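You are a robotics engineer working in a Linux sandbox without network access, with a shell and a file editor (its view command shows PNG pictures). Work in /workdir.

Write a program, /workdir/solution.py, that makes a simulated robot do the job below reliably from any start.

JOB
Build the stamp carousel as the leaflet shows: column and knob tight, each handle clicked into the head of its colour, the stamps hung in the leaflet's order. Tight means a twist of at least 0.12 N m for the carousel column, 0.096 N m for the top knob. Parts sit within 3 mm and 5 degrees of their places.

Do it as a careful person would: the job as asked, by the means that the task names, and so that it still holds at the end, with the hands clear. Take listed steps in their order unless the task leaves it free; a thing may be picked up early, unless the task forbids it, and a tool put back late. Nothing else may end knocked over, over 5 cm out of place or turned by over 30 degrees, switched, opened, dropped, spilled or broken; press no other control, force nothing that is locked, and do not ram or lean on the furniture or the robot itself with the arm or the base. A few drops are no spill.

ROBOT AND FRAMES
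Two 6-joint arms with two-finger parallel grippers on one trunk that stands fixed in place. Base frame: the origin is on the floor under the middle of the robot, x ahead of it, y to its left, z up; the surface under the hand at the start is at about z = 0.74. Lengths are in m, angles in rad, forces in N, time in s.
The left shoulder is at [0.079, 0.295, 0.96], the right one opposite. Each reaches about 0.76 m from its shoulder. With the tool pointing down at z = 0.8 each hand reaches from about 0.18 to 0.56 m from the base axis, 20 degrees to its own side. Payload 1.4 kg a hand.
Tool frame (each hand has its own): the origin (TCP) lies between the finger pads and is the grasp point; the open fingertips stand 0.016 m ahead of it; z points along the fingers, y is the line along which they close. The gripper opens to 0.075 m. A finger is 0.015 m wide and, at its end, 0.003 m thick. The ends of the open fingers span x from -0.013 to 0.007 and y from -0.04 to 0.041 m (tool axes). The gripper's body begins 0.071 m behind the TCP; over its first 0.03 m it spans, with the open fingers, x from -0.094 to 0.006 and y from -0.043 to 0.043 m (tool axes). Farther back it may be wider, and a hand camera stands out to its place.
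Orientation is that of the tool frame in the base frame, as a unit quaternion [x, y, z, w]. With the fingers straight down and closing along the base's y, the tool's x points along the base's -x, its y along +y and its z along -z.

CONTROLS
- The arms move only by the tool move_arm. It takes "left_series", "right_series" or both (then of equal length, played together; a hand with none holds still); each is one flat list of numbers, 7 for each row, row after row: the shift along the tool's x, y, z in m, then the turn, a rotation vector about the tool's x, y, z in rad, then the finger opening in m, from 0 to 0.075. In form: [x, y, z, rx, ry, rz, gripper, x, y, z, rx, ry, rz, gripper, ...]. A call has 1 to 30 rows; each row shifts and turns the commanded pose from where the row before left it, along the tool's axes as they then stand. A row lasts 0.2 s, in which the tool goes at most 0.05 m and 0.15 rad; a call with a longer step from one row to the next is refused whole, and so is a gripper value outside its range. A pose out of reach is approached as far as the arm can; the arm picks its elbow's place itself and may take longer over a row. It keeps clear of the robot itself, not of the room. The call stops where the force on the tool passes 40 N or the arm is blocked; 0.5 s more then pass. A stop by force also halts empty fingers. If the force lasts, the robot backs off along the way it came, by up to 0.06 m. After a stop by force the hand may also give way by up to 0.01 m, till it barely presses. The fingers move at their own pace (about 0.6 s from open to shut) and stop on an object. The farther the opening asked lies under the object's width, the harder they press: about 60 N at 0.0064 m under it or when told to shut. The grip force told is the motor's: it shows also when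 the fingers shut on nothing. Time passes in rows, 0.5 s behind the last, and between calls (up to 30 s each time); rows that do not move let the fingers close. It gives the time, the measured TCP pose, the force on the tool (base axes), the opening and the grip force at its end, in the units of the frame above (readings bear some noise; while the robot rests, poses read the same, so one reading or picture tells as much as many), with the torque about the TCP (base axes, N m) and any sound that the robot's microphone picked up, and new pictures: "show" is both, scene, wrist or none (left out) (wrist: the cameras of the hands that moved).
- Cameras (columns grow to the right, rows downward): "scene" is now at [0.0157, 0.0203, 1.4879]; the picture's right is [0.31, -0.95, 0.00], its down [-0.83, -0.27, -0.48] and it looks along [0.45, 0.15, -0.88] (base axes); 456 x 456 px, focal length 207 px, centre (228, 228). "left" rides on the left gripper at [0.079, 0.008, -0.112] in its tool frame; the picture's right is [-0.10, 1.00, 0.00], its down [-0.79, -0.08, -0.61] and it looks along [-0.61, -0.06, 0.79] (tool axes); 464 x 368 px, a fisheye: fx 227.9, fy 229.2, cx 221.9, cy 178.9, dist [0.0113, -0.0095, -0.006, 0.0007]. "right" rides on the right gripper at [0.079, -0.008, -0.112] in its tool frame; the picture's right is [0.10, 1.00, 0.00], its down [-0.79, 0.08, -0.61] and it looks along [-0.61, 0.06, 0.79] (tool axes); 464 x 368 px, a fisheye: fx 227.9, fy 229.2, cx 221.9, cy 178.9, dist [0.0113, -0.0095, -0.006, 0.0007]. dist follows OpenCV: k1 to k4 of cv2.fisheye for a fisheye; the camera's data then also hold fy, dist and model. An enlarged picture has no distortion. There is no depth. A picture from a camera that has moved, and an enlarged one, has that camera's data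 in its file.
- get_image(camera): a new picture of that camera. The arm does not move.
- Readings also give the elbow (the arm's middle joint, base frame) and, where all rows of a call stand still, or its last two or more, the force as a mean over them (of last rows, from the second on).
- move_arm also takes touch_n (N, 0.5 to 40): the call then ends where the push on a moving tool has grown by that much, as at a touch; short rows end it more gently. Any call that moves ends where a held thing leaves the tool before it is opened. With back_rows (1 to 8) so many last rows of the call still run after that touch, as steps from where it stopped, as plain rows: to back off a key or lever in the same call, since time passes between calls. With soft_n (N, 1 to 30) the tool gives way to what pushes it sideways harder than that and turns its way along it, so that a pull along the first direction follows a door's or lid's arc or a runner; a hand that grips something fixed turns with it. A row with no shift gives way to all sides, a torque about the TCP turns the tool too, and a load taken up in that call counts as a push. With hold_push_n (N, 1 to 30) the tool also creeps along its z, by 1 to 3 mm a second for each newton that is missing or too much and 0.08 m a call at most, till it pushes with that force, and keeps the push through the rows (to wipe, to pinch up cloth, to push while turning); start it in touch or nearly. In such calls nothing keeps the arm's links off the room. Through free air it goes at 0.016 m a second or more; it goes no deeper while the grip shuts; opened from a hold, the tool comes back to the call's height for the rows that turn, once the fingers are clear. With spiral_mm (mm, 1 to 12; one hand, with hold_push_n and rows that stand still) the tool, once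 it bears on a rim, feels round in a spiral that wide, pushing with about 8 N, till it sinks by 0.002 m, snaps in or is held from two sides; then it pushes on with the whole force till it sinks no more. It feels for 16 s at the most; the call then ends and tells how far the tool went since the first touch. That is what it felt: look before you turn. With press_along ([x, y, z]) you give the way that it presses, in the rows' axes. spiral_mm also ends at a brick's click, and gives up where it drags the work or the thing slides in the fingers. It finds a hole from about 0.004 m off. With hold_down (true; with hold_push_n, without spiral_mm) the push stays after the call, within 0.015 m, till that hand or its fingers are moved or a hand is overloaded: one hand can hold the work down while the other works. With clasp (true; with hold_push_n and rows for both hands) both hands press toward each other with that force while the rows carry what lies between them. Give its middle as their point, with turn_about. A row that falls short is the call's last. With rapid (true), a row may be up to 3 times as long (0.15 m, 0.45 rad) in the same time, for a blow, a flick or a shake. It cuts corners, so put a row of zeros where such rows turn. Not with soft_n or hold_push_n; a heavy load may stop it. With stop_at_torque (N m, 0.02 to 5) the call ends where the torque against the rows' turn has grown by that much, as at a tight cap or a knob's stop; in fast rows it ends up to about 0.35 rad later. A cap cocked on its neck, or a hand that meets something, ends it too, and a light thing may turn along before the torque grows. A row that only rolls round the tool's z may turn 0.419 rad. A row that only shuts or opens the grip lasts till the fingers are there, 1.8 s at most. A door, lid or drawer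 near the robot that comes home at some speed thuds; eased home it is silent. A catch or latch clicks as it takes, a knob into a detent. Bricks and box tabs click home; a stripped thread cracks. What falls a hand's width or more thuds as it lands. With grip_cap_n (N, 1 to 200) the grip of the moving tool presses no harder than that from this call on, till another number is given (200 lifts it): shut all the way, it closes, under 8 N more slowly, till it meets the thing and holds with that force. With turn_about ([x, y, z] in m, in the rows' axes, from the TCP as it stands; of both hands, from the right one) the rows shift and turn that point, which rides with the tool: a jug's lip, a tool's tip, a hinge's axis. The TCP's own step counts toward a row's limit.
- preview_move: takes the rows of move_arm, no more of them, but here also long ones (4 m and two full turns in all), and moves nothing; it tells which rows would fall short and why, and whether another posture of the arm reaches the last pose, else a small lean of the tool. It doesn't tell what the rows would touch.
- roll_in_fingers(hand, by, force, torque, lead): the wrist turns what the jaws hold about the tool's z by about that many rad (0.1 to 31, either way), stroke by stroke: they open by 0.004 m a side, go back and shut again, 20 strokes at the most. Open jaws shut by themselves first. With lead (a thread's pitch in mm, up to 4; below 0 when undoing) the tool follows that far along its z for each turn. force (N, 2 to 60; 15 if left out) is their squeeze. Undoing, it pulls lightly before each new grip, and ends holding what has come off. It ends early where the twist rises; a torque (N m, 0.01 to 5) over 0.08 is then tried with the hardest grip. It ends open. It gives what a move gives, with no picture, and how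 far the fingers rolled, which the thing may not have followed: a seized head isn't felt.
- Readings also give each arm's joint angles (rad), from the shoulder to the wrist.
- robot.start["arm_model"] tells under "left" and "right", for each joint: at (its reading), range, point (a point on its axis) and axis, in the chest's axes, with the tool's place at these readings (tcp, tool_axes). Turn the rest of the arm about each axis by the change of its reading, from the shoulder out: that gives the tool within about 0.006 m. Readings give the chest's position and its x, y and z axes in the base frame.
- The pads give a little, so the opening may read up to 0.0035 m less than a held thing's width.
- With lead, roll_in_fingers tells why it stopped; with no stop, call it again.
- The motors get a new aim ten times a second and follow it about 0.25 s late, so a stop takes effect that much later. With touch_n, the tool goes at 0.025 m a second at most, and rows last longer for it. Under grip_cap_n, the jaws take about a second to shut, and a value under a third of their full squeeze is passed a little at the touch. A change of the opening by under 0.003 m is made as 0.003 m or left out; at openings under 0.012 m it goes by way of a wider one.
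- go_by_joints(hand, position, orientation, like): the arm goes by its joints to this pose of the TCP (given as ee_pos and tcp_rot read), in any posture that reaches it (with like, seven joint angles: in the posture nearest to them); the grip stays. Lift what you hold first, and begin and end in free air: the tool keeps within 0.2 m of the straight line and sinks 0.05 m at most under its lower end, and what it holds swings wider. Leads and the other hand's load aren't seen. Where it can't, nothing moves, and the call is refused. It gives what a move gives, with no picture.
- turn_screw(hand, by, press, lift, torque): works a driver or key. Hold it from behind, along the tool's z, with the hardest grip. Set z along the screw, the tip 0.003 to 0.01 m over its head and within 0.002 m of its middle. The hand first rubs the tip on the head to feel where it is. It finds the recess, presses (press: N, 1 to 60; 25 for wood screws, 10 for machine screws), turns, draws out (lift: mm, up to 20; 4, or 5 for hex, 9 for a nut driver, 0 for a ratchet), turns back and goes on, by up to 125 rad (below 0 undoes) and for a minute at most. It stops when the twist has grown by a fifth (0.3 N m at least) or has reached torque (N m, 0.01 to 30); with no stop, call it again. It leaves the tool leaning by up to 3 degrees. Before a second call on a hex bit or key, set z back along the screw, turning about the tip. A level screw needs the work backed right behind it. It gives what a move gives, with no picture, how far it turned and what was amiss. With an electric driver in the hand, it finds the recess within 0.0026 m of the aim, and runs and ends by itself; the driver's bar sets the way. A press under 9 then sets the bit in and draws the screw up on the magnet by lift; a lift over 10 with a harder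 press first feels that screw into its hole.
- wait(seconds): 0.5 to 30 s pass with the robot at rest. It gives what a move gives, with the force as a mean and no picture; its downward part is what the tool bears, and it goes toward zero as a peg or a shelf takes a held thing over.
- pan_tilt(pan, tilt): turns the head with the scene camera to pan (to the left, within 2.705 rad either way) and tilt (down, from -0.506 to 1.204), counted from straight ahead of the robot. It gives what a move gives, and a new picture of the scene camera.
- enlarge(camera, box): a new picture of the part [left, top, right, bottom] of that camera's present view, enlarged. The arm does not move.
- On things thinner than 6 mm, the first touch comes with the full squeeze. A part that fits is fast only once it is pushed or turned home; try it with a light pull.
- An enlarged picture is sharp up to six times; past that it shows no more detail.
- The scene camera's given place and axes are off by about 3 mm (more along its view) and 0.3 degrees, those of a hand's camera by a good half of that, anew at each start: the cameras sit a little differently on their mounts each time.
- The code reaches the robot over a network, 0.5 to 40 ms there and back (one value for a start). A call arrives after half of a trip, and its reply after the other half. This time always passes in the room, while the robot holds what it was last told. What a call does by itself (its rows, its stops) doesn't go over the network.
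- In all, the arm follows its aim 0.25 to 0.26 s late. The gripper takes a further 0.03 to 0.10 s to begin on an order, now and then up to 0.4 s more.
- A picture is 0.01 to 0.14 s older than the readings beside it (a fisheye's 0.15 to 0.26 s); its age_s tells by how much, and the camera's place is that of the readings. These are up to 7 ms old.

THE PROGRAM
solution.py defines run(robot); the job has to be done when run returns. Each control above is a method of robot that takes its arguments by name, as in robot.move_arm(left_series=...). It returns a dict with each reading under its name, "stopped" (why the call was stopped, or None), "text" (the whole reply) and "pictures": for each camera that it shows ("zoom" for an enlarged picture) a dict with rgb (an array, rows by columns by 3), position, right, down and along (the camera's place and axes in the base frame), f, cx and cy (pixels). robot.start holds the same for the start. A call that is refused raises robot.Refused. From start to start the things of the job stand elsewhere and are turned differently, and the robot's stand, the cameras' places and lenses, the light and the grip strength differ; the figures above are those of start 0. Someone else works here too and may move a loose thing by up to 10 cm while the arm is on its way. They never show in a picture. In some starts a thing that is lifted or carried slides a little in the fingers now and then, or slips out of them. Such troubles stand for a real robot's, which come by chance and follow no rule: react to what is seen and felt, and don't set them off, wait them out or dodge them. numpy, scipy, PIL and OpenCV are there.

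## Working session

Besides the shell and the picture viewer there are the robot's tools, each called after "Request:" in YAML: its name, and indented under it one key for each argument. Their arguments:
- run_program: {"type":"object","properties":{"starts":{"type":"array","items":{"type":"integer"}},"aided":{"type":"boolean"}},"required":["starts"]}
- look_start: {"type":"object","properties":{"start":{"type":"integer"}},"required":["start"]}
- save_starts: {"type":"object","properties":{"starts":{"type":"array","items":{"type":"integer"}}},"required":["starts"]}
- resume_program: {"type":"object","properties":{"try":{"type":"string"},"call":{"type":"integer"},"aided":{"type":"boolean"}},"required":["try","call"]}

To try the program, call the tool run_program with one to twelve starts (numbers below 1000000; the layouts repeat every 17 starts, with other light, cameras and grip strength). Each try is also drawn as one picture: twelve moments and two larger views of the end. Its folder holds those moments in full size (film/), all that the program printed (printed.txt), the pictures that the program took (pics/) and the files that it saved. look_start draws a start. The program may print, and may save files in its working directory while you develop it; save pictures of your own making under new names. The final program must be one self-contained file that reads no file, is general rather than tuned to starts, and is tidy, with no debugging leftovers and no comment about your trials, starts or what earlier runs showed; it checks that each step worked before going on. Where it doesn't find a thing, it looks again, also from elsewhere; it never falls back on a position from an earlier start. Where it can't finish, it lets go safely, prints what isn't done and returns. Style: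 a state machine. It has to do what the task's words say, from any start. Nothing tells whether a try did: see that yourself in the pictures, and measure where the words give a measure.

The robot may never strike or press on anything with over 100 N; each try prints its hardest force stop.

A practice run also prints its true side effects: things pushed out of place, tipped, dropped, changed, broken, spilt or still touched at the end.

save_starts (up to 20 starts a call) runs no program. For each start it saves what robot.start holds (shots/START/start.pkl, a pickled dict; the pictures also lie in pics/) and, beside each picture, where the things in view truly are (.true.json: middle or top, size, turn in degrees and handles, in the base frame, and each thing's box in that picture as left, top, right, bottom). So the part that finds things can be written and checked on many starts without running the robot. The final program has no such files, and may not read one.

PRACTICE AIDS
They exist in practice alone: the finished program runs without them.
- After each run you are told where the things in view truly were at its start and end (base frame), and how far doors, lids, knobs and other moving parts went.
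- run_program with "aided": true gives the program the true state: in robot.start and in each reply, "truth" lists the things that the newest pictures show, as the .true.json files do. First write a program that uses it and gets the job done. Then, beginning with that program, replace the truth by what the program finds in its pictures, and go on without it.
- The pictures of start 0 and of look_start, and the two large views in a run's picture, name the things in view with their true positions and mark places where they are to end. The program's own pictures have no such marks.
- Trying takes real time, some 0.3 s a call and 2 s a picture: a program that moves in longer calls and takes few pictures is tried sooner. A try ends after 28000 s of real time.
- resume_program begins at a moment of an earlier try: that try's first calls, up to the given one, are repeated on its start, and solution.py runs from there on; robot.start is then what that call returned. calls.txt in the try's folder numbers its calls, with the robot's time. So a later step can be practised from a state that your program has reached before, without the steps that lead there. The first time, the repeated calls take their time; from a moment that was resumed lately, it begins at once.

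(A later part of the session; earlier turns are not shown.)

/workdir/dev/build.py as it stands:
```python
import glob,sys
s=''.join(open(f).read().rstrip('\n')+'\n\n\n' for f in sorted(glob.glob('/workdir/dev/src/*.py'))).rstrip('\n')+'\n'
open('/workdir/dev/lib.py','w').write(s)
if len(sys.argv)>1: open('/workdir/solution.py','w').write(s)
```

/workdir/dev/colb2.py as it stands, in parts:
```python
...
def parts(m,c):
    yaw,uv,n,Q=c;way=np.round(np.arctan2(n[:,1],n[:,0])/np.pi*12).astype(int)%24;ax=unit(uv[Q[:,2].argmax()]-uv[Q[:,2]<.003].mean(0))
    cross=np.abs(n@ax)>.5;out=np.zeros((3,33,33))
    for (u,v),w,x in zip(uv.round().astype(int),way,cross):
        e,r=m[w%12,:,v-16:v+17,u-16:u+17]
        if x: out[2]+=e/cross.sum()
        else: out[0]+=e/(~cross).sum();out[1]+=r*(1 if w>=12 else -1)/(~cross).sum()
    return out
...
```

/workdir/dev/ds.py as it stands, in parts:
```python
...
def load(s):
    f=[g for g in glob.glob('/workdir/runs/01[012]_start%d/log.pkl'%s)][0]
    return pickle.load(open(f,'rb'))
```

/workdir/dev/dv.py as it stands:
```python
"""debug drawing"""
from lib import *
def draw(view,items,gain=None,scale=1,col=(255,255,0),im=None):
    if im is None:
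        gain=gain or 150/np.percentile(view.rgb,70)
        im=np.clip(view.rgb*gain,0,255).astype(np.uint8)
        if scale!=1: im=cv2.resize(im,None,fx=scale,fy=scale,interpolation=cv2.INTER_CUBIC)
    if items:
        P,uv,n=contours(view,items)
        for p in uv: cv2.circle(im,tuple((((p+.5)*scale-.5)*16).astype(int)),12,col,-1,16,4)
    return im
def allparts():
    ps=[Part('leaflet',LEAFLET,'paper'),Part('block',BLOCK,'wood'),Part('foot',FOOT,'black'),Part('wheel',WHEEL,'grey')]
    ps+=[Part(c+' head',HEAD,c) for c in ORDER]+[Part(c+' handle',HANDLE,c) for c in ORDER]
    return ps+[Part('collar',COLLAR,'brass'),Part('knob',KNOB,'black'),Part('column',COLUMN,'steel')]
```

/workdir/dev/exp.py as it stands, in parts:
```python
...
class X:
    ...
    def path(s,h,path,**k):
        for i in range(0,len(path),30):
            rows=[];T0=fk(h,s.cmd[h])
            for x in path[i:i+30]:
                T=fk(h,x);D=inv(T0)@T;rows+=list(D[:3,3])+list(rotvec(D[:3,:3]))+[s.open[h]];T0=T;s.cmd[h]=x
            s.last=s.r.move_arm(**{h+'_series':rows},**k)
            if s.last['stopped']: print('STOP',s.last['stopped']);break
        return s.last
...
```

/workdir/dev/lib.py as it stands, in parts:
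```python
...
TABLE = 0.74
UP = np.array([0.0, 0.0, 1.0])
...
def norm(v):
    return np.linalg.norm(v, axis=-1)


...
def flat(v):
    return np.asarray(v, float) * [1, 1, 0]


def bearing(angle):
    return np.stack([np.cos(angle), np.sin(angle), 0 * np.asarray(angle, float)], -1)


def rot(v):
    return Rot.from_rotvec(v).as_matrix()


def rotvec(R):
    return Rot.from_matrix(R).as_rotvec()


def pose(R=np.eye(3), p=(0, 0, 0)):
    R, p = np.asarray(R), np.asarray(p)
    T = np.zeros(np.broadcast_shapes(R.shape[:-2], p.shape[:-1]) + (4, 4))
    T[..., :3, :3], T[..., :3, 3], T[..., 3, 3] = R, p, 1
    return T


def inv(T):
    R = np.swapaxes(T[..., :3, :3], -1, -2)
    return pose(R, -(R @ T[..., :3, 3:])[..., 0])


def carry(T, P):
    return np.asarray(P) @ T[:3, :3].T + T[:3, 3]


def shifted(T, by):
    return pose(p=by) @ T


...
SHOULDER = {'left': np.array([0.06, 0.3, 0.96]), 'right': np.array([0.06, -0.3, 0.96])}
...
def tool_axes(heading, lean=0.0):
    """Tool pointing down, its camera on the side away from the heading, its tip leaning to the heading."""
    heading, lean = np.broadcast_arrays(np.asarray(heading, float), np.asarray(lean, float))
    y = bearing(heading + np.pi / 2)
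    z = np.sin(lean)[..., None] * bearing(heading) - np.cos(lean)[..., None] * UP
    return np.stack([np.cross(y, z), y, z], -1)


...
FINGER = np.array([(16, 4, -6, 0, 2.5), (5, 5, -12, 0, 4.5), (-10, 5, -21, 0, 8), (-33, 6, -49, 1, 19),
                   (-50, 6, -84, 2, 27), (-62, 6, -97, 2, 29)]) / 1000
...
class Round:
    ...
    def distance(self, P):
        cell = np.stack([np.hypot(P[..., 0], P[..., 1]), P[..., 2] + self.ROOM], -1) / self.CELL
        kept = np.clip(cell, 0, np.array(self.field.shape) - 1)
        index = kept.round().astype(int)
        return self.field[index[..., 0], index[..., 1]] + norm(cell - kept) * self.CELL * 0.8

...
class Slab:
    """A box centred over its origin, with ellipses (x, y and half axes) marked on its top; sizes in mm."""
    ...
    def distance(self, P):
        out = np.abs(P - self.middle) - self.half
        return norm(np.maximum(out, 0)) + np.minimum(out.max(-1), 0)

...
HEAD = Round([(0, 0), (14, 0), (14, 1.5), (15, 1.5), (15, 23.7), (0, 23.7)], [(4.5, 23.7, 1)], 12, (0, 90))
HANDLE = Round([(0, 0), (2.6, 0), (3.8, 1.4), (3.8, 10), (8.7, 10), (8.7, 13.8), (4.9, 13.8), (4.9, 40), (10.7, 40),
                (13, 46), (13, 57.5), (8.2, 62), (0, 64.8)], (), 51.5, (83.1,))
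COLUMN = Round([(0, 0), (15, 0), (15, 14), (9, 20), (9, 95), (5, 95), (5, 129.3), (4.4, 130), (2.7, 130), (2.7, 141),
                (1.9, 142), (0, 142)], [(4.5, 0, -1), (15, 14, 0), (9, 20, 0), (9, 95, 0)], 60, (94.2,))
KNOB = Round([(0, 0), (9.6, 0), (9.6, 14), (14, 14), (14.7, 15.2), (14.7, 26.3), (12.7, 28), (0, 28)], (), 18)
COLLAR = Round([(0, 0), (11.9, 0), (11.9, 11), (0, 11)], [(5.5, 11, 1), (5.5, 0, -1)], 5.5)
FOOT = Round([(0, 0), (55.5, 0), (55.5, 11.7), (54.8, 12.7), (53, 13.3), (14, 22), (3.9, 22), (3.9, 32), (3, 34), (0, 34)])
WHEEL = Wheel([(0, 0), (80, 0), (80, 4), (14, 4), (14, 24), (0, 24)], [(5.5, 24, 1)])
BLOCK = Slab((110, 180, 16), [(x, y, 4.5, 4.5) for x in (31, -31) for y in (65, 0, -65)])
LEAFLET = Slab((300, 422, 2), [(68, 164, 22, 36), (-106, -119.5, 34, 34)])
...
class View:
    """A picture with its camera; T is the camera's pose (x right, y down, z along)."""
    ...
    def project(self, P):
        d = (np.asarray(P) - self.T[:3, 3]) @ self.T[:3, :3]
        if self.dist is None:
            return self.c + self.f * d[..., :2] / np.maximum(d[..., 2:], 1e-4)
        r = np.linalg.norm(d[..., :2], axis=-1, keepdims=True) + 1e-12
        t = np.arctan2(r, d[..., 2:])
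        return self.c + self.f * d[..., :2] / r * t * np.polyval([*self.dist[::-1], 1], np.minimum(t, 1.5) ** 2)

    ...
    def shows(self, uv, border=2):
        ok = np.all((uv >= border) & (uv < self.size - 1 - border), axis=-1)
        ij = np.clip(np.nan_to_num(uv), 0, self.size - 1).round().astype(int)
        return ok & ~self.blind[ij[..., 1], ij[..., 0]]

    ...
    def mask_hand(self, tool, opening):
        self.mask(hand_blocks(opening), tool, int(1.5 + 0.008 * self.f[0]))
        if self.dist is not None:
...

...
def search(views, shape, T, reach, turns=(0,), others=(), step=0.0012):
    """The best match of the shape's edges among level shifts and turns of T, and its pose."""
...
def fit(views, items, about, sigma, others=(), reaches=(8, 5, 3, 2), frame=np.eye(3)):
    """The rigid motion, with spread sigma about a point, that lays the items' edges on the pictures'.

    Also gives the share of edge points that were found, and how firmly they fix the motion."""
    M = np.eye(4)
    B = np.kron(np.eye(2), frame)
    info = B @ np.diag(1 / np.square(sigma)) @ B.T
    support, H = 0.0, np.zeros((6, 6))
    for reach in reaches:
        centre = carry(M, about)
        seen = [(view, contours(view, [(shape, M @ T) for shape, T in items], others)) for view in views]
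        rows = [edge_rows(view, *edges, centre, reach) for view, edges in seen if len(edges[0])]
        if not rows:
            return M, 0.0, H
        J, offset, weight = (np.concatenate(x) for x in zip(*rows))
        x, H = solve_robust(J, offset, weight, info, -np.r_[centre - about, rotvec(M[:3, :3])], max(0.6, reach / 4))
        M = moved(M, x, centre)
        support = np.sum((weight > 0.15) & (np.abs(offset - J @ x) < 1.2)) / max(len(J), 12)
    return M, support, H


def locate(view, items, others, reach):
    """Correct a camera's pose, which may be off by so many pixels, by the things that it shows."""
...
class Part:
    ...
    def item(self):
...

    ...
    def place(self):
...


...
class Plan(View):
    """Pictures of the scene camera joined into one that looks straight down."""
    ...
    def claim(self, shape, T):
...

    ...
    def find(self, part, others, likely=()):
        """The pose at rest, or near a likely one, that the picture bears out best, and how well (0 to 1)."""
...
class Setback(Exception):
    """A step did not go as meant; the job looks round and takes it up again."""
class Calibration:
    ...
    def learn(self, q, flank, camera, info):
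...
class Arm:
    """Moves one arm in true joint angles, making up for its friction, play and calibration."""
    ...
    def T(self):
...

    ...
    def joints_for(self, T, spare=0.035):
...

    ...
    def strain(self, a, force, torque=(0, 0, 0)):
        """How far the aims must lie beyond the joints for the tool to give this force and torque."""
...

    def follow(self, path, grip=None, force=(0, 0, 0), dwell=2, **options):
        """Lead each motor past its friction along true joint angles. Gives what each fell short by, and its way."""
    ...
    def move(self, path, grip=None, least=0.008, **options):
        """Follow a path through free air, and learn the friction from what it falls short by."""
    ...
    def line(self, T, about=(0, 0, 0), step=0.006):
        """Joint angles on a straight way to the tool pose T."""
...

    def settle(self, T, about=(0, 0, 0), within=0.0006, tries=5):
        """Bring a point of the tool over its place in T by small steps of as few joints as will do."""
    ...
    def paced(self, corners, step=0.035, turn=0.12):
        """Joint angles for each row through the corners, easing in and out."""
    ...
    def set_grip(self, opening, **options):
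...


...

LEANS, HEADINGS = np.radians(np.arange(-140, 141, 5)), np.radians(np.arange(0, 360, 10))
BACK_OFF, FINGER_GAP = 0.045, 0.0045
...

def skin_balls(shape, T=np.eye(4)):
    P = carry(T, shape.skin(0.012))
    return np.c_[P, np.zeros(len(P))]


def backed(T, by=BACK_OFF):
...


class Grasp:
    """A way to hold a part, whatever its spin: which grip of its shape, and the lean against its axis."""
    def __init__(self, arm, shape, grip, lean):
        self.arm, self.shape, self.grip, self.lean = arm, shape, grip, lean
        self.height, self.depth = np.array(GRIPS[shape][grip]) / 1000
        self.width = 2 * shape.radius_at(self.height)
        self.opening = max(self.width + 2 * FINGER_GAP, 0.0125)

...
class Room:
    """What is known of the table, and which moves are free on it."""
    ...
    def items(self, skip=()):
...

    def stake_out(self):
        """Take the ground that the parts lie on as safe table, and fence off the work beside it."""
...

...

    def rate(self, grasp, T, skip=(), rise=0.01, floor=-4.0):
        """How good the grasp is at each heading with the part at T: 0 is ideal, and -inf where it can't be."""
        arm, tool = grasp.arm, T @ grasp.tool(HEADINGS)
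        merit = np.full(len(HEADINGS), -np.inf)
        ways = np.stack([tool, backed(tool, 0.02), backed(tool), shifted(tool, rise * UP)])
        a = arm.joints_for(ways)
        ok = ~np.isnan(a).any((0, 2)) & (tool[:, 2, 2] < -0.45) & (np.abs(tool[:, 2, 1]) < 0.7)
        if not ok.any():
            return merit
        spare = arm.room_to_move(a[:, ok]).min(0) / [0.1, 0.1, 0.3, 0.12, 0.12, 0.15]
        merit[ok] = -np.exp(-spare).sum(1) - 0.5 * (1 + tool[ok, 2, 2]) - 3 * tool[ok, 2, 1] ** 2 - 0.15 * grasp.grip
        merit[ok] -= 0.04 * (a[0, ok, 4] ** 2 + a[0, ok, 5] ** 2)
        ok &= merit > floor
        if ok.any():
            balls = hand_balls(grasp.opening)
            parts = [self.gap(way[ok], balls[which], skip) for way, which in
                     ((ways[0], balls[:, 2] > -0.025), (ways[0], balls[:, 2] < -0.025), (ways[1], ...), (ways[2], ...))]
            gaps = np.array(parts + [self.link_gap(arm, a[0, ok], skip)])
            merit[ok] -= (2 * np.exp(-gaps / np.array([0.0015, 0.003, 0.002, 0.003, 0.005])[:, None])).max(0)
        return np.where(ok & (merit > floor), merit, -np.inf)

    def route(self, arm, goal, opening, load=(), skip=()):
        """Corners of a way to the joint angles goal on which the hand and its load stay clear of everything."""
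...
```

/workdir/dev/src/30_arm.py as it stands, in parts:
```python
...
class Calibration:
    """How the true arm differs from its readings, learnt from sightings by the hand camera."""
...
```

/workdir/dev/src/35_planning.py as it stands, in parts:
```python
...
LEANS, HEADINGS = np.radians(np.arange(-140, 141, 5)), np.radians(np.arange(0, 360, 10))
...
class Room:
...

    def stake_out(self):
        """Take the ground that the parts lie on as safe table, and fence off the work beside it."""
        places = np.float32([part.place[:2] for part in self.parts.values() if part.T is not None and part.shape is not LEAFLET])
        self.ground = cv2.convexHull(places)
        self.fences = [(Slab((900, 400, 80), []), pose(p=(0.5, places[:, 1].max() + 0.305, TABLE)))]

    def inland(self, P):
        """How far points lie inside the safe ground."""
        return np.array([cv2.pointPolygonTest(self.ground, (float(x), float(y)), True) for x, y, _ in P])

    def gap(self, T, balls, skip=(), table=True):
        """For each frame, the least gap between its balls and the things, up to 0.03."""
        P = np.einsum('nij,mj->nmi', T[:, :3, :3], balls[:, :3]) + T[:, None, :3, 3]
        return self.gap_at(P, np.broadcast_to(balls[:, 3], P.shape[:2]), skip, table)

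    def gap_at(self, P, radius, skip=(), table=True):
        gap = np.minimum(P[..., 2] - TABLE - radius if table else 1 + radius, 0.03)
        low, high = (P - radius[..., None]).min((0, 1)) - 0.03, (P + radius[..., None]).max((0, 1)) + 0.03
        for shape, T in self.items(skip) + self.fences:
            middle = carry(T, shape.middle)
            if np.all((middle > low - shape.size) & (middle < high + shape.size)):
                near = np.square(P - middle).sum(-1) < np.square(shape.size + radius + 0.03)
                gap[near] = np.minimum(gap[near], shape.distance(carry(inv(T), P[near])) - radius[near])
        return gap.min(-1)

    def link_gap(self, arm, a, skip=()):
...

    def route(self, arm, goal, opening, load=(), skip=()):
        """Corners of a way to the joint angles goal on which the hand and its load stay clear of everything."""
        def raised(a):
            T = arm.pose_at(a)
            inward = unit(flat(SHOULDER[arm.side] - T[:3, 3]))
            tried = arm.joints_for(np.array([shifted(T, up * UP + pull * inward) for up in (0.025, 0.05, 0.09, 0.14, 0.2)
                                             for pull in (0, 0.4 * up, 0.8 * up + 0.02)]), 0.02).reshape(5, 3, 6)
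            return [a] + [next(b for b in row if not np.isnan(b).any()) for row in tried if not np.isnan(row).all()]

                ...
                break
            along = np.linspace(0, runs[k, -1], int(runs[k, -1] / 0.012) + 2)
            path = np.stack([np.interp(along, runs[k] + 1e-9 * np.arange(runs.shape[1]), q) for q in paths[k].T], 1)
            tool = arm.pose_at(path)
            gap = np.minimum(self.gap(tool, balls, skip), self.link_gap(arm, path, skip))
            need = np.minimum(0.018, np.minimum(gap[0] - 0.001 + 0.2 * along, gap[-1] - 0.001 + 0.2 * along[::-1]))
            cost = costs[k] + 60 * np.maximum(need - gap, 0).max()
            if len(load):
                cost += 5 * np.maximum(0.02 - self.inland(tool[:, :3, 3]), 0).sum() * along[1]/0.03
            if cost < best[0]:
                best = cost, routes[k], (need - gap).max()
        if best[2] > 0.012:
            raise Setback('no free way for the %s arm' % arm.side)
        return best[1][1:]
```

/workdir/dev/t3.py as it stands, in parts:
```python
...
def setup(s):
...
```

```bash
cd /workdir/dev; python3 - <<'EOF'
s=open('src/35_planning.py').read()
a=s.index('LEANS, HEADINGS');b=s.index('def skin_balls')
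s=s[:a]+'''LEANS, HEADINGS = np.radians([*range(-140, 141, 5), 52.5, 57.5]), np.radians(np.arange(0, 360, 10))
BACK_OFF = 0.045

# Where a part may be gripped, best first: the height on its axis, how far that point lies ahead of the TCP,
# and the gap beside it for each open finger.
GRIPS = {HEAD: [(13, 8, 5), (19, 12, 4)], COLLAR: [(7, 11.5, 5)], KNOB: [(21, 7, 5), (22, 11, 4)],
         WHEEL: [(14, 9, 5), (18, 11, 5)], FOOT: [(29, 11, 5)], COLUMN: [(80, 8.5, 5), (60, 8.5, 4), (40, 9.5, 3.5)],
         HANDLE: [(51.5, 8, 5), (52, 11, 3.5), (27, 10, 5), (27, 12.5, 2.5)]}


def hand_balls(opening):
    """Balls (x, y, z, radius) that stand for the hand, in the tool frame; those farther back are padded more."""
    balls = [(x, y, -0.083, 0.012) for x in np.linspace(-0.082, -0.006, 4) for y in (-0.033, 0, 0.033)]
    balls += [(-0.044, 0, -0.125, 0.04), (-0.044, 0, -0.175, 0.04), (0.04, 0, -0.125, 0.014)]
    balls += [(0.088 + x, y, -0.124 + z, 0.008) for y in (-0.015, 0, 0.015)
              for x, z in ((0.0015, 0.01), (0.01, -0.0015), (-0.0015, -0.01), (-0.01, 0.0015))]
    for z in np.array([15, 12, 8.5, 4.5, 0, -6, -13, -21, -30, -40, -50, -60]) / 1000:
        x0, x1, y0, y1 = (np.interp(-z, -FINGER[:, 0], column) for column in FINGER.T[1:])
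        r = (y1 - y0) / 2
        balls += [(x, s * (opening / 2 + y0 + r), z, r) for s in (1, -1) for x in np.linspace(x0 - r, x1 + r, 5)]
    balls = np.array(balls)
    balls[:, 3] += 0.035 * np.maximum(-balls[:, 2] - 0.01, 0)
    return balls


'''+s[b:]
s=s.replace("self.height, self.depth = np.array","self.height, self.depth, gap = np.array").replace("2 * FINGER_GAP","2 * gap")
s=s.replace("floor=-4.0","floor=-7.0")
s=s.replace('''    def rate(self''','''    def rate(self''')
open('src/35_planning.py','w').write(s)
EOF
cat > src/40_hands.py <<'EOF'
# ---------------------------------------------------------------- looking, taking and putting

PARKED = {'left': np.array([0.55, -0.1, 1.75, 1.35, 0, 0]), 'right': np.array([-0.55, -0.1, 1.75, 1.35, 0, 0])}
LEVEL = [0.004, 0.004, 1e-4, 1e-3, 1e-3, 0.08]

# Tool poses from which an arm's calibration begins: x, y (for the left arm), z, heading, lean and sideways lean.
FIRST_LOOKS = ((0.36, 0.3, 0.9, 0, 0, 0), (0.36, 0.15, 0.87, 1.0, 0, 0.3), (0.4, 0.02, 0.9, -1.1, 0.1, -0.2),
               (0.33, 0.12, 0.88, -0.3, -0.25, 0.45), (0.42, 0.12, 0.89, 0, 0.75, 0), (0.38, 0.2, 0.86, -1.3, 0.4, 0))


class Hands:
    """The robot at work on the table: one arm moves at a time, and holds one part at the most."""

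    def __init__(self, robot):
        self.robot, self.room = robot, Room()
        self.arms = [Arm(robot, side) for side in ('left', 'right')]
        self.arm, self.held, self.hold, self.grasp = None, None, None, None
        self.scene = None

    # seeing

    def enlarged(self, view, camera, P, most=6):
        """An enlarged picture that shows these points."""
        uv = view.project(P) + 0.5
        half = np.clip(np.ptp(uv, axis=0).max(), view.size[0] / most, view.size.min()) / 2
        middle = np.clip((uv.min(0) + uv.max(0)) / 2, half, view.size - half) if view.dist is not None else (uv.min(0) + uv.max(0)) / 2
        box = [float(v) for v in (*(middle - half), *(middle + half))]
        zoom = View(self.robot.enlarge(camera=camera, box=box)['pictures']['zoom'])
        zoom.T = view.T @ inv(view.told) @ zoom.told
        return zoom

    def plan_view(self):
        self.scene = View(self.robot.pan_tilt(pan=0.15, tilt=0.95)['pictures']['scene'])
        square = np.array([(1, 1, 0), (1, -1, 0), (-1, 1, 0), (-1, -1, 0)])
        tiles = [(x, y, 0.75) + 0.15 * square for x in (0.33, 0.62) for y in (-0.28, -0.02, 0.24, 0.5)]
        if self.room['leaflet'].T is None:
            tiles.append((0.7, 0.15, 0.85) + 0.3 * square)
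        return Plan([self.scene] + [self.enlarged(self.scene, 'scene', tile) for tile in tiles])

    def survey(self):
        self.use(None)
        plan, room = self.plan_view(), self.room
        for part in room.parts.values():
            holes = [room['block'].T @ pose(p=(x, y, 0.006)) for x, y, _, _ in BLOCK.marks] if part.shape is HANDLE else []
            part.T, merit = plan.find(part, room.items([part]), holes)
            if part.T is not None:
                plan.claim(*part.item)
        room.stake_out()

    def others(self):
        if self.held:
            self.held.T = self.arm.T @ self.hold
        return self.room.items()

    def look(self, reach=12):
        """Take a picture with the hand, and correct the arm by the things that it shows."""
        arm, others = self.arm, self.others()
        picture = arm.reply['pictures'].get(arm.side) or self.robot.get_image(camera=arm.side)['pictures'][arm.side]
        view = View(picture, arm.camera)
        view.mask_hand(arm.T, arm.opening)
        anchors = self.room.items([self.room['leaflet'], self.room['column'], self.held])
        support, info = locate(view, anchors, others, reach)
        if support > 0.5:
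            arm.cal.learn(arm.q, arm.flank, view.T, info)
            arm.cal.base = view.T @ inv(arm.camera) @ arm.cal.base
        view.T = arm.camera
        return view

    def close_up(self, view, P):
        zoom = self.enlarged(view, self.arm.side, P, 5)
        zoom.mask_hand(self.arm.T, self.arm.opening)
        return zoom

    def sight(self, part, views, sigma=LEVEL):
        """Refine the pose of a part that is at rest, and tell how well the pictures bear it out."""
        others = [item for item in self.others() if item[1] is not part.T]
        if part.shape is COLUMN:
            part.T = search(views, *part.item, 0.006, np.linspace(-0.06, 0.06, 13), others, 0.0005)[1]
        M, support, _ = fit(views, [part.item], part.place, sigma, others, (2, 2) if part.shape is COLUMN else (6, 4, 2, 2))
        part.T = M @ part.T
        return support

    def check_hold(self, views, reaches=(14, 8, 5, 3, 2, 2)):
        """Refine the pose of the held part in the hand."""
        part, tool = self.held, self.arm.T
        others = [item for item in self.others() if item[1] is not part.T]
        M, support, _ = fit(views, [part.item], carry(part.T, self.grasp.height * UP), [0.003, 0.002, 0.002, 0.005, 0.05, 0.005],
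                            others, reaches, tool[:3, :3])
        part.T = M @ part.T
        self.hold = inv(tool) @ part.T
        return support

    # moving

    def use(self, arm):
        """Make this the arm at work, and park the other."""
        for other in self.arms:
            if other is not arm and np.abs(other.a - PARKED[other.side]).max() > 0.15:
                known = self.room.ground is not None
                other.move(other.paced(self.room.route(other, PARKED[other.side], other.grip) if known else [PARKED[other.side]]))
        self.arm = arm

    def travel(self, tool, opening=None):
        arm = self.arm
        arm.cal.use(arm.cal.x)
        goal = arm.joints_for(tool, 0.0)
        if np.isnan(goal).any():
            raise Setback('a pose is out of reach of the %s arm' % arm.side)
        if self.held:
            corners = self.room.route(arm, goal, arm.opening, [skin_balls(self.held.shape, self.hold)], [self.held])
            arm.move(arm.paced(corners, 0.022, 0.1), show='wrist')
        else:
            arm.move(arm.paced(self.room.route(arm, goal, opening or arm.grip)), opening, show='wrist')

    def calibrate(self, arm):
        self.use(arm)
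        s = 1 if arm.side == 'left' else -1
        for x, y, z, heading, lean, aside in FIRST_LOOKS:
            out = np.arctan2(s * y - SHOULDER[arm.side][1], x - SHOULDER[arm.side][0])
            tool = pose(rot(s * aside * bearing(out)) @ tool_axes(out + s * heading, lean), (x, s * y, z))
            if not np.isnan(arm.joints_for(tool)).any():
                self.travel(tool, 0.075)
                self.look((40, 40, 20, 20, 12)[min(len(arm.cal.sightings), 4)])

    def take(self, part, grasp, heading=None):
        """Close the fingers on a part, after a look at it from close by."""
        arm = grasp.arm
        self.use(arm)
        if heading is None:
            heading = HEADINGS[self.room.rate(grasp, part.T).argmax()]
        G = grasp.tool(heading)
        self.travel(backed(part.T @ G), grasp.opening)
        if self.sight(part, [self.look()]) < 0.4:
            raise Setback('the %s is not where it was' % part.name)
        tool, tips = part.T @ G, 0.012 * UP
        arm.move(arm.line(backed(tool, 0.02)))
        arm.settle(backed(tool, 0.02), tips, 0.0008, 3)
        arm.move(arm.line(tool, step=0.004), least=1)
        arm.settle(tool, tips, 0.0008, 2)
        arm.set_grip(0.0)
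        if abs(arm.opening + 0.0015 - grasp.width) > 0.003:
            raise Setback('the fingers did not close well on the %s' % part.name)
        self.held, self.grasp, self.hold = part, grasp, inv(G)
        self.hold[[0, 2], 3] = (inv(arm.T) @ part.T @ G @ self.hold)[[0, 2], 3]

    def lift(self, by):
        arm = self.arm
        arm.move(arm.line(shifted(arm.T, by * UP), step=0.005), least=1, show='wrist')

    def release(self):
        arm, part = self.arm, self.held
        part.T = arm.T @ self.hold
        arm.weight = 0.0
        arm.set_grip(self.grasp.opening)
        self.held = None

    def withdraw(self):
        arm = self.arm
        arm.move(arm.line(backed(arm.T)), least=1, show='wrist')
EOF
cat > dbg.py <<'EOF'
"""experiment harness: call counting, checkpoints, overlays"""
from lib import *
import lib,pickle,time,os,io
from dv import draw
np.set_printoptions(precision=1,suppress=True,linewidth=190)
SH={n:getattr(lib,n) for n in dir(lib) if n.isupper() and isinstance(getattr(lib,n),(Round,Slab))}
class Rob:
    def __init__(s,r,n=0): s.r,s.n,s.start,s.Refused=r,n,r.start,r.Refused;s.truth=r.start.get('truth');s.clock=r.start['clock']
    def __getattr__(s,k):
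        def f(**kw):
            s.n+=1;rep=getattr(s.r,k)(**kw);s.clock=rep.get('clock',s.clock);s.last=rep
            if rep.get('truth'): s.truth=rep['truth']
            for key in rep:
                if 'sound' in key or 'heard' in key: print('  [%d] %s: %s'%(s.n,key,rep[key]))
            return rep
        return f
class Pk(pickle.Pickler):
    def persistent_id(s,o):
        if isinstance(o,Rob): return 'robot'
        if isinstance(o,(Round,Slab)):
            for n,v in SH.items():
                if v is o: return n
def save(H,name):
    with open('ck_%s.pkl'%name,'wb') as f: Pk(f).dump((H.robot.n,H))
    print('== checkpoint %s at call %d'%(name,H.robot.n))
def load(robot,path):
    R=Rob(robot)
    class U(pickle.Unpickler):
        def persistent_load(s,k): return R if k=='robot' else SH[k]
    R.n,H=U(open('/workdir/runs/'+path,'rb')).load()
    return H
CNT=[0]
def snap(H,view,tag,items=None):
    CNT[0]+=1;im=draw(view,H.others() if items is None else items,scale=1.5)
    cv2.putText(im,'%d %s'%(H.robot.n,tag),(5,22),0,.7,(0,255,0),2);cv2.imwrite('v%02d.png'%CNT[0],im[...,::-1])
def scene(H,P,half=.08):
    z=H.enlarged(H.scene,'scene',np.array(P)+half*np.array([(1,1,0),(1,-1,0),(-1,1,0),(-1,-1,0)]));return z
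def mm(v): return np.asarray(v)*1000
def diff(A,B,about=(0,0,0)): return np.r_[carry(A,about)-carry(B,about),rotvec(A[:3,:3]@B[:3,:3].T)]*1000
def best_grasp(H,part,leans,goals=(),grips=None,arms=None,rise=.01):
    best=(-np.inf,)
    for A in arms or H.arms:
        for k in grips or range(len(GRIPS[part.shape])):
            for l in leans:
                g=Grasp(A,part.shape,k,l);m=H.room.rate(g,part.T).max()
                if m>best[0]:
                    m+=sum(H.room.rate(g,T,[part],rise).max() for T in goals)
                    if m>best[0]: best=(m,g)
    print('grasp',part.name,'%.2f'%best[0],best[1].arm.side,best[1].grip,round(np.degrees(best[1].lean)));return best[1]
EOF
python3 build.py; OMP_NUM_THREADS=1 python3 t3.py 1 3 5 6 7 10 15 16
cat > ../solution.py <<'EOF'
import sys; sys.path.insert(0,'/workdir/dev')
from dbg import *
def run(robot):
    H=Hands(Rob(robot));t=time.time()
    H.survey();print('survey %.0f s'%(time.time()-t))
    for A in H.arms[::-1]: H.calibrate(A);print(len(A.cal.sightings),mm(A.cal.x[:18]),'%.0f s'%(time.time()-t))
    save(H,'cal')
    p=H.room['column'];g=best_grasp(H,p,np.radians([135,-135,130,-130,125,-125,120,-120]),grips=[0])
    T0=p.T;H.take(p,g);print('opening',H.arm.opening,'moved',diff(p.T,T0,COLUMN.bulb),'hold',diff(H.hold,inv(g.tool(0)))[:3])
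    save(H,'took');A=H.arm;T0=A.T
    short,_=A.follow(A.line(shifted(A.T,.04*UP),step=.005),show='wrist');print('short',mm(short),diff(A.T,T0),'per N',mm(A.strain(A.a,UP)))
    v=H.look();snap(H,v,'lifted');z=H.close_up(v,carry(p.T,[(.02,.02,0),(-.02,-.02,.142)]));snap(H,z,'zoom')
    snap(H,scene(H,p.place),'scene')
EOF
```

```text
1 12s ["green handle -2.2 ('r', 3, 100, np.int64(210))"]
3 12s ["foot -1.3 ('l', 0, 0, np.int64(90))", "green handle -1.7 ('r', 3, 125, np.int64(200))"]
5 12s ["blue handle -1.8 ('r', 3, 125, np.int64(200))"]
6 12s ["blue handle -2.5 ('r', 3, 120, np.int64(150))"]
7 10s ["blue head -1.3 ('r', 1, 55, np.int64(20))", "purple handle -2.3 ('r', 3, -65, np.int64(330))"]
10 13s ["yellow handle -2.2 ('r', 3, 100, np.int64(150))"]
15 12s ["orange handle -1.6 ('r', 1, 80, np.int64(200))"]
16 12s ["orange handle -2.0 ('r', 3, -75, np.int64(30))"]
```

Request:
run_program:
  starts: [1]

```text
start 1: the program ran to its end; ended at 114 s after 35 calls; force stops 0; side effects: sc column is still touched; picture: runs/015_start1/film.png
truly, at the start (base frame, m): carousel foot middle [0.51, -0.04, 0.757], turned 93.0 degrees; stamp wheel middle [0.518, 0.316, 0.752], turned 177.0 degrees; brass collar middle [0.428, 0.088, 0.745], turned 137.0 degrees; stamp head middle [0.318, -0.199, 0.752], turned 176.0 degrees; stamp head middle [0.393, -0.025, 0.752], turned -3.0 degrees; stamp head middle [0.417, -0.193, 0.752], turned -134.0 degrees; stamp head middle [0.358, -0.126, 0.752], turned -45.0 degrees; stamp head middle [0.413, -0.122, 0.752], turned 12.0 degrees; stamp head middle [0.428, -0.358, 0.752], turned 51.0 degrees; carousel column middle [0.355, 0.236, 0.751], turned -179.0 degrees; top knob middle [0.452, 0.186,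 0.754], turned -18.0 degrees; stamp handle middle [0.357, -0.284, 0.752], turned -165.0 degrees; stamp handle middle [0.599, 0.133, 0.752], turned -155.0 degrees; stamp handle middle [0.515, 0.109, 0.752], turned -27.0 degrees; stamp handle middle [0.725, -0.24, 0.752], turned 107.0 degrees; stamp handle middle [0.547, -0.315, 0.752], turned -177.0 degrees
truly, at the end (base frame, m): carousel foot middle [0.51, -0.04, 0.757], turned 93.0 degrees; stamp wheel middle [0.518, 0.316, 0.752], turned 177.0 degrees; brass collar middle [0.428, 0.088, 0.745], turned 137.0 degrees; stamp head middle [0.318, -0.199, 0.752], turned 176.0 degrees; stamp head middle [0.393, -0.025, 0.752], turned -3.0 degrees; stamp head middle [0.417, -0.193, 0.752], turned -134.0 degrees; stamp head middle [0.358, -0.126, 0.752], turned -45.0 degrees; stamp head middle [0.413, -0.122, 0.752], turned 12.0 degrees; stamp head middle [0.428, -0.358, 0.752], turned 51.0 degrees; carousel column middle [0.359, 0.238, 0.787], turned 173.0 degrees; top knob middle [0.452, 0.186, 0.754], turned -18.0 degrees; stamp handle middle [0.357, -0.284, 0.752], turned -165.0 degrees; stamp handle middle [0.599, 0.133, 0.752], turned -155.0 degrees; stamp handle middle [0.515, 0.109, 0.752], turned -27.0 degrees; stamp handle middle [0.725, -0.24, 0.752], turned 107.0 degrees; stamp handle middle [0.547, -0.315, 0.752], turned -177.0 degrees
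survey 19 s
6 [  8.4   3.7   9.9  72.5 -48.4 -48.6  22.3   2.8  -5.    3.5 -15.3   5.8   0.5   0.6  -2.2  -2.6   0.7   0.4] 55 s
6 [ -1.7 -14.6   8.9  21.5  -6.4 -19.2  11.    0.8  -2.4   1.2  -6.   -1.2   1.5  -0.4  -0.8   0.1   0.4  -0.6] 87 s
== checkpoint cal at call 25
grasp column -1.06 left 0 -120
opening 0.017 moved [ 1.   1.3  0.  -0.  -0.  -0.3] hold [-0.3  0.  -0.6]
== checkpoint took at call 32
short [ -0.5 -14.5   5.9   5.3   0.3   1.7] [ 0.8 -0.2 36.   0.9  3.9 -1. ] per N [ 0.  -3.3 -1.   9.7  6.5  0.1]
```

```bash
cd /workdir
python3 mont.py 3 0.8 runs/015_start1/v0*.png
```

```text
(no output)
```

View /workdir/tmp/m.png

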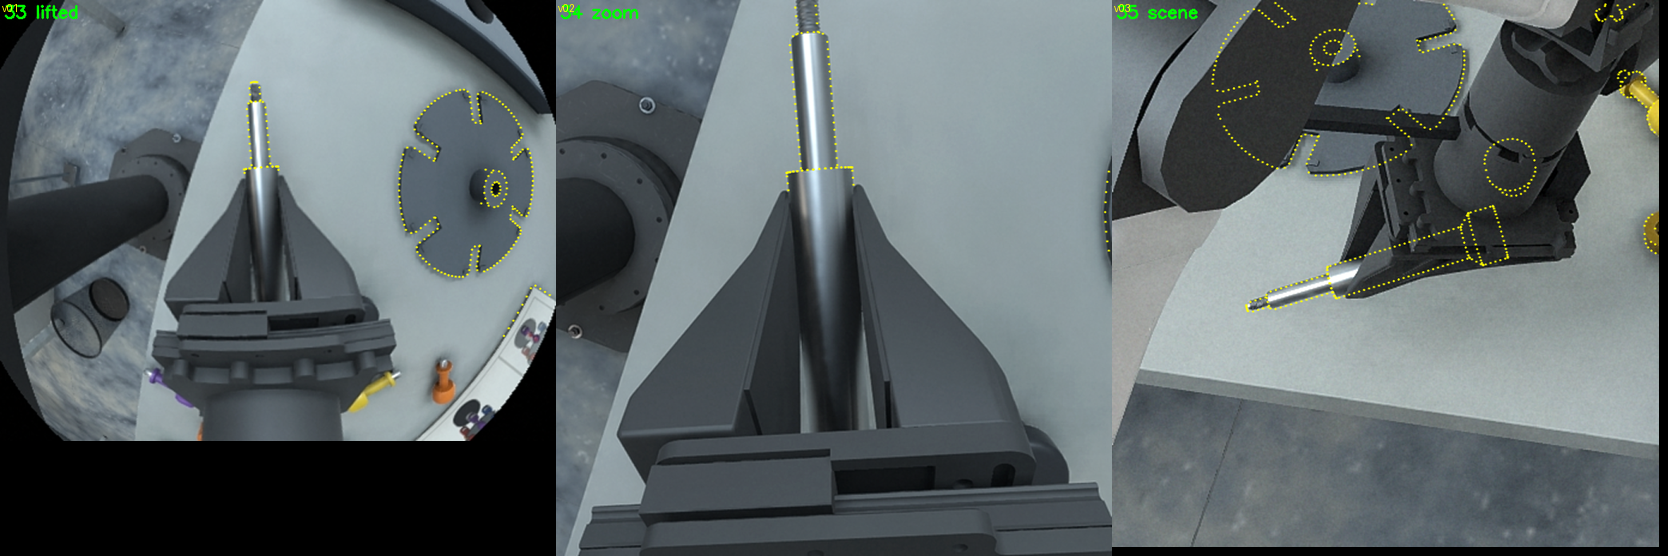

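```bash
cd /workdir/dev; cat > t2.py <<'EOF'
from t3 import *
R,arms=setup(1);A=arms[0];A.cal.use(Calibration.USUAL)
rs=np.arange(.1,.8,.005)
for lean in (0,15,30,55,-40):
 for z in (.76,.80,.84,.88,.92,.95,1.0):
  out=[]
  for hd in (0,45,90,110):
    T=pose(tool_axes(np.radians(hd),np.radians(lean)),SHOULDER['left']*[1,1,0]+np.c_[rs,0*rs,0*rs+z])
    ok=~np.isnan(A.joints_for(T,.1)).any(-1);out.append('%.2f-%.2f'%(rs[ok].min(),rs[ok].max()) if ok.any() else '    -    ')
  print(lean,z,' '.join(out))
EOF
python3 t2.py
```

```text
0 0.76 0.10-0.49 0.10-0.50 0.12-0.53 0.14-0.54
0 0.8 0.10-0.48 0.10-0.49 0.10-0.52 0.11-0.54
0 0.84 0.10-0.47 0.10-0.48 0.10-0.51 0.10-0.53
0 0.88 0.10-0.45 0.10-0.47 0.10-0.50 0.10-0.51
0 0.92 0.10-0.43 0.10-0.44 0.10-0.47 0.10-0.48
0 0.95 0.10-0.39 0.10-0.41 0.10-0.44 0.11-0.45
0 1.0 0.16-0.30 0.17-0.31 0.20-0.34 0.21-0.36
15 0.76 0.15-0.55 0.14-0.54 0.13-0.53 0.12-0.52
15 0.8 0.12-0.54 0.11-0.54 0.10-0.52 0.10-0.52
15 0.84 0.10-0.54 0.10-0.53 0.10-0.52 0.10-0.50
15 0.88 0.10-0.52 0.10-0.52 0.10-0.49 0.10-0.47
15 0.92 0.10-0.51 0.10-0.50 0.10-0.46 0.10-0.43
15 0.95 0.10-0.49 0.10-0.48 0.12-0.43 0.14-0.39
15 1.0 0.10-0.46 0.12-0.43 0.23-0.32     -    
30 0.76 0.21-0.61 0.18-0.59 0.13-0.52     -    
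30 0.8 0.19-0.61 0.15-0.58 0.13-0.52     -    
30 0.84 0.11-0.60 0.10-0.58 0.13-0.51     -    
30 0.88 0.10-0.59 0.10-0.56 0.13-0.49     -    
30 0.92 0.10-0.58 0.10-0.55 0.13-0.45     -    
30 0.95 0.10-0.56 0.10-0.54 0.16-0.41     -    
30 1.0 0.10-0.54 0.13-0.51     -         -    
55 0.76 0.30-0.70 0.22-0.65 0.48-0.49     -    
55 0.8 0.31-0.70 0.20-0.65 0.48-0.48     -    
55 0.84 0.29-0.70 0.13-0.65     -         -    
55 0.88 0.25-0.69 0.13-0.64     -         -    
55 0.92 0.17-0.68 0.13-0.63     -         -    
55 0.95 0.15-0.68 0.15-0.62     -         -    
55 1.0 0.12-0.66 0.17-0.60     -         -    
-40 0.76 0.10-0.29 0.10-0.34 0.10-0.49 0.10-0.57
-40 0.8 0.10-0.27 0.10-0.32 0.10-0.49 0.10-0.57
-40 0.84 0.10-0.24 0.10-0.29 0.10-0.48 0.10-0.57
-40 0.88 0.10-0.19 0.10-0.25 0.10-0.46 0.10-0.56
-40 0.92 0.10-0.10 0.10-0.16 0.10-0.43 0.10-0.55
-40 0.95     -         -     0.13-0.39 0.12-0.54
-40 1.0     -         -         -     0.20-0.50
```

```bash
cd /workdir/dev; python3 - <<'EOF'
s=open('src/35_planning.py').read()
a=s.index('    def stake_out');b=s.index('    def gap(self')
s=s[:a]+'''    def stake_out(self):
        """Take the ground that the parts lie on as safe table, and fence off the work beside it."""
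        places = np.array([part.place[:2] for part in self.parts.values() if part.T is not None and part.shape is not LEAFLET])
        self.ground = np.array([places.min(0), places.max(0)])
        self.fences = [(Slab((900, 400, 80), []), pose(p=(0.5, self.ground[1, 1] + 0.305, TABLE)))]

    def inland(self, P):
        """How far points lie inside the safe ground."""
        return np.minimum(P[..., :2] - self.ground[0], self.ground[1] - P[..., :2]).min(-1)

    def spots(self, part, count=40):
        """Places on the table with the most room round them, and how much room each has."""
        P = np.stack(np.meshgrid(*(np.arange(low, high, 0.01) for low, high in self.ground.T), [0]), -1).reshape(-1, 3)
        room = np.minimum(self.inland(P) + 0.005, 0.1)
        for shape, T in self.items([part]) + self.fences:
            for z in (0.01, 0.025, 0.12):
                room = np.minimum(room, shape.distance(carry(inv(T), P + (TABLE + z) * UP)))
        found, merit = [], room - 0.05 * P[:, 0]
        while len(found) < count and room[merit.argmax()] > 0.03:
            k = merit.argmax()
            found.append((P[k], room[k]))
            merit[norm(P - P[k]) < 0.035] = -np.inf
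        return found

'''+s[b:]
s=s.replace('''    def route(self''','''    def grasps(self, arms, part, T, leans=LEANS, rise=0.01):
        """The grasps that work with the part at T, with their merits, best first."""
        skip = [] if T is part.T else [part]
        found = [Grasp(arm, part.shape, grip, lean) for arm in arms for grip in range(len(GRIPS[part.shape])) for lean in leans]
        found = [(self.rate(grasp, T, skip, rise).max(), grasp) for grasp in found]
        return sorted([entry for entry in found if entry[0] > -np.inf], key=lambda entry: -entry[0])

    def match(self, grasps, part, T, rise=0.01):
        """The best of these rated grasps that also works with the part at T, and its merit there and here."""
        best = -np.inf, None
        for merit, grasp in grasps:
            if merit - 0.3 > best[0]:
                there = self.rate(grasp, T, [] if T is part.T else [part], rise).max()
                best = max(best, (merit + there, grasp), key=lambda entry: entry[0])
        return best

    def route(self''')
s=s.replace("along[1]/0.03","along[1] / 0.03")
open('src/35_planning.py','w').write(s)
s=open('src/40_hands.py').read()
s=s.replace("self.held, self.grasp, self.hold = part, grasp, inv(G)","self.held, self.grasp, self.heading, self.hold = part, grasp, heading, inv(G)")
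s=s.replace("self.arm, self.held, self.hold, self.grasp = None, None, None, None","self.arm = self.held = self.grasp = self.heading = self.hold = None")
s+='''
    def spun(self, goal, rise=0.01):
        """The goal for the held part, turned about its own axis as suits the arm best."""
        merit = self.room.rate(self.grasp, goal, [self.held], rise)
        if merit.max() == -np.inf:
            raise Setback('the %s cannot be put there' % self.held.name)
        return goal @ pose(rot(UP * (HEADINGS[merit.argmax()] - self.heading)))

    def carry_to(self, T):
        """Bring the held part to the pose T and look at it there."""
        self.travel(T @ inv(self.hold))
        return self.look()

    def transfer(self, part, grasp, goal):
        """Move a part to another place on the table."""
        self.take(part, grasp)
        self.lift(0.012)
        goal = self.spun(goal)
        view = self.carry_to(shifted(goal, 0.015 * UP))
        if self.check_hold([view], (6, 4, 2, 2)) < 0.3:
            raise Setback('the %s is not in the fingers as it was' % part.name)
        arm = self.arm
        arm.move(arm.line(shifted(goal, -0.001 * UP) @ inv(self.hold), step=0.004), least=1)
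        self.release()
        part.T = shifted(goal, flat(part.place - carry(goal, part.shape.bulb)))
        self.withdraw()
        if self.sight(part, [self.look()]) < 0.4:
            raise Setback('the %s did not stay where it was put' % part.name)
'''
open('src/40_hands.py','w').write(s)
s=open('dbg.py').read()
s+='''
def trace(H):
    """print the results of sight / check_hold / look"""
    C=type(H);s0,c0,l0=C.sight,C.check_hold,lib.locate
    def sight(self,part,views,*a,**k):
        T=part.T;r=s0(self,part,views,*a,**k);print('  [%d] sight %s %.2f'%(self.robot.n,part.name,r),diff(part.T,T,part.shape.bulb)[[0,1,2,5]])
        if SNAP[0]: snap(self,views[-1],'sight %s %.2f'%(part.name,r))
        return r
    def check_hold(self,views,*a,**k):
        h=self.hold;r=c0(self,views,*a,**k);print('  [%d] hold %.2f'%(self.robot.n,r),diff(self.hold,h,self.grasp.height*UP))
        if SNAP[0]: snap(self,views[-1],'hold %.2f'%r)
        return r
    def loc(view,*a):
        T=view.T;r=l0(view,*a)
        if VERB[0] or r[0]<.6: print('  [%d] locate %.2f'%(H.robot.n,r[0]),diff(view.T,T,(0,0,.15)))
        return r
    C.sight,C.check_hold,lib.locate=sight,check_hold,loc
SNAP=[1];VERB=[1]
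def tru(H,name):
    for t in H.robot.truth or ():
        if name in t['name']: print('  truth',{k:v for k,v in t.items() if k in('name','centre','yaw','tilt')})
'''
open('dbg.py','w').write(s)
EOF
python3 build.py
cat > ../solution.py <<'EOF'
import sys; sys.path.insert(0,'/workdir/dev')
from dbg import *
def run(robot):
    H=load(robot,'015_start1/ck_cal.pkl');trace(H);R=H.room;R.stake_out();L=H.arms[0];t=time.time()
    p=R['column'];spot=np.array([.37,.10,0]);goal=pose(p=(.37,.33,TABLE))
    m,g=R.match(R.grasps(H.arms,p,p.T,np.radians([-60,-55,-50,-45,-40,45,50,55,60,65,70])),p,goal);print(m,g.arm.side,g.grip,np.degrees(g.lean))
    H.transfer(p,g,goal);save(H,'stood');print('%.0f s'%(time.time()-t))
    p=R['foot'];goal=pose(p=(.37,.16,TABLE))@pose(p=(0,0,0))
    m,g=R.match(R.grasps([L],p,p.T),p,goal);print(m,g.arm.side,g.grip,np.degrees(g.lean))
    H.take(p,g);print('opening',L.opening);save(H,'tookfoot');A=L
    for k in range(3):
        T0=A.T;short,_=A.follow(A.line(shifted(A.T,.012*UP),step=.004),show='wrist');print('short',mm(short),diff(A.T,T0),'per N',mm(A.strain(A.a,UP)))
    snap(H,H.look(),'foot')
EOF
```

```text
(no output)
```

Request:
resume_program:
  try: "015_start1"
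  call: 25

```text
start 1: the program ran to its end; ended at 147 s after 22 calls; force stops 0; side effects: sc foot is still touched; picture: runs/016_start1/film.png
truly, at the start (base frame, m): carousel foot middle [0.51, -0.04, 0.757], turned 93.0 degrees; stamp wheel middle [0.518, 0.316, 0.752], turned 177.0 degrees; brass collar middle [0.428, 0.088, 0.745], turned 137.0 degrees; stamp head middle [0.318, -0.199, 0.752], turned 176.0 degrees; stamp head middle [0.393, -0.025, 0.752], turned -3.0 degrees; stamp head middle [0.417, -0.193, 0.752], turned -134.0 degrees; stamp head middle [0.358, -0.126, 0.752], turned -45.0 degrees; stamp head middle [0.413, -0.122, 0.752], turned 12.0 degrees; stamp head middle [0.428, -0.358, 0.752], turned 51.0 degrees; carousel column middle [0.355, 0.236, 0.751], turned -179.0 degrees; top knob middle [0.452, 0.186, 0.754], turned -18.0 degrees; stamp handle middle [0.357, -0.284, 0.752], turned -165.0 degrees; stamp handle middle [0.599, 0.133, 0.752], turned -155.0 degrees; stamp handle middle [0.515, 0.109, 0.752], turned -27.0 degrees; stamp handle middle [0.725, -0.24, 0.752], turned 107.0 degrees; stamp handle middle [0.547, -0.315, 0.752], turned -177.0 degrees
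truly, at the end (base frame, m): carousel foot middle [0.5, -0.033, 0.757], turned 93.0 degrees; stamp wheel middle [0.518, 0.316, 0.752], turned 177.0 degrees; brass collar middle [0.428, 0.088, 0.745], turned 137.0 degrees; stamp head middle [0.318, -0.199, 0.752], turned 176.0 degrees; stamp head middle [0.393, -0.025, 0.752], turned -3.0 degrees; stamp head middle [0.417, -0.193, 0.752], turned -134.0 degrees; stamp head middle [0.358, -0.126, 0.752], turned -45.0 degrees; stamp head middle [0.413, -0.122, 0.752], turned 12.0 degrees; stamp head middle [0.428, -0.358, 0.752], turned 51.0 degrees; carousel column middle [0.367, 0.33, 0.811], turned -99.0 degrees; stamp handle middle [0.357, -0.284, 0.752], turned -165.0 degrees; stamp handle middle [0.599, 0.133, 0.752], turned -155.0 degrees; stamp handle middle [0.515, 0.109, 0.752], turned -27.0 degrees; stamp handle middle [0.725, -0.24, 0.752], turned 107.0 degrees; stamp handle middle [0.547, -0.315, 0.752], turned -177.0 degrees; stamp handle middle [0.336, 0.038, 0.752], turned -178.0 degrees
-1.273755826696999 left 1 -55.0
  [26] locate 0.91 [ 0.  -0.2  0.4 -2.5 -0.3  3.1]
  [26] sight column 0.76 [-1.   1.1 -0.   0.8]
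  [35] locate 0.99 [-0.8 -0.9 -0.4  1.6 -2.7  3.3]
  [35] hold 0.84 [-0.7  0.2  0.5  0.2 -3.2  0.3]
  [38] locate 0.98 [-0.3 -0.9 -0.5  0.5  0.8  3.2]
  [38] sight column 0.92 [-0.4 -0.8 -0.  -0. ]
== checkpoint stood at call 38
30 s
-1.612664405837935 left 0 25.0
  [39] locate 0.95 [-1.  -0.5 -0.1 -3.2  0.4 -2.8]
  [39] sight foot 0.99 [ 0.  -0.2 -0.   0. ]
opening 0.007
== checkpoint tookfoot at call 44
short [ -0.3 -18.4 -11.3  19.1   1.5  -0.3] [-1.5  1.1  0.8  5.   7.6  0. ] per N [ 0.  -6.6 -3.7 -4.8 -0.2  0. ]
short [  0.2 -18.1 -13.   16.3  -0.8   0.4] [-2.3  1.8  0.2  8.6 10.4 -0.2] per N [ 0.  -6.6 -3.7 -4.5 -0.2  0. ]
short [ -1.4 -20.2  -7.3  -3.6   1.7   0.4] [-4.9  3.8  0.  17.2 23.7 -0.2] per N [ 0.  -6.5 -3.6 -3.9 -0.2  0. ]
  [47] locate 0.95 [ 0.1  1.5 -0.5  3.2  4.8  1.3]
```

```bash
cd /workdir; tail -4 runs/016_start1/calls.txt; python3 mont.py 3 0.8 runs/016_start1/v0*.png; cat > solution.py <<'EOF'
import sys; sys.path.insert(0,'/workdir/dev')
from dbg import *
def run(robot):
    H=load(robot,'016_start1/ck_tookfoot.pkl');trace(H);R=H.room;A=L=H.arms[0];t=time.time();T0=A.T
    for w in (3,5,7,9,11,13):
        A.weight=w;short,_=A.follow(A.line(shifted(T0,.012*UP),step=.004));print(w,'short',mm(short),diff(A.T,T0),A.reply['left_wrist_force'])
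        if A.T[2,3]-T0[2,3]>.008: break
    for z in (.03,.015,.03,.015):
        short,_=A.follow(A.line(shifted(T0,z*UP),step=.004));print(w,'short',mm(short),diff(A.T,T0),A.reply['left_wrist_force'])
    A.reply['pictures']={};v=H.look();H.check_hold([v])
EOF
```

```text
44 141.3 s move_arm
45 143.2 s move_arm
46 145.2 s move_arm
47 147.3 s move_arm
```

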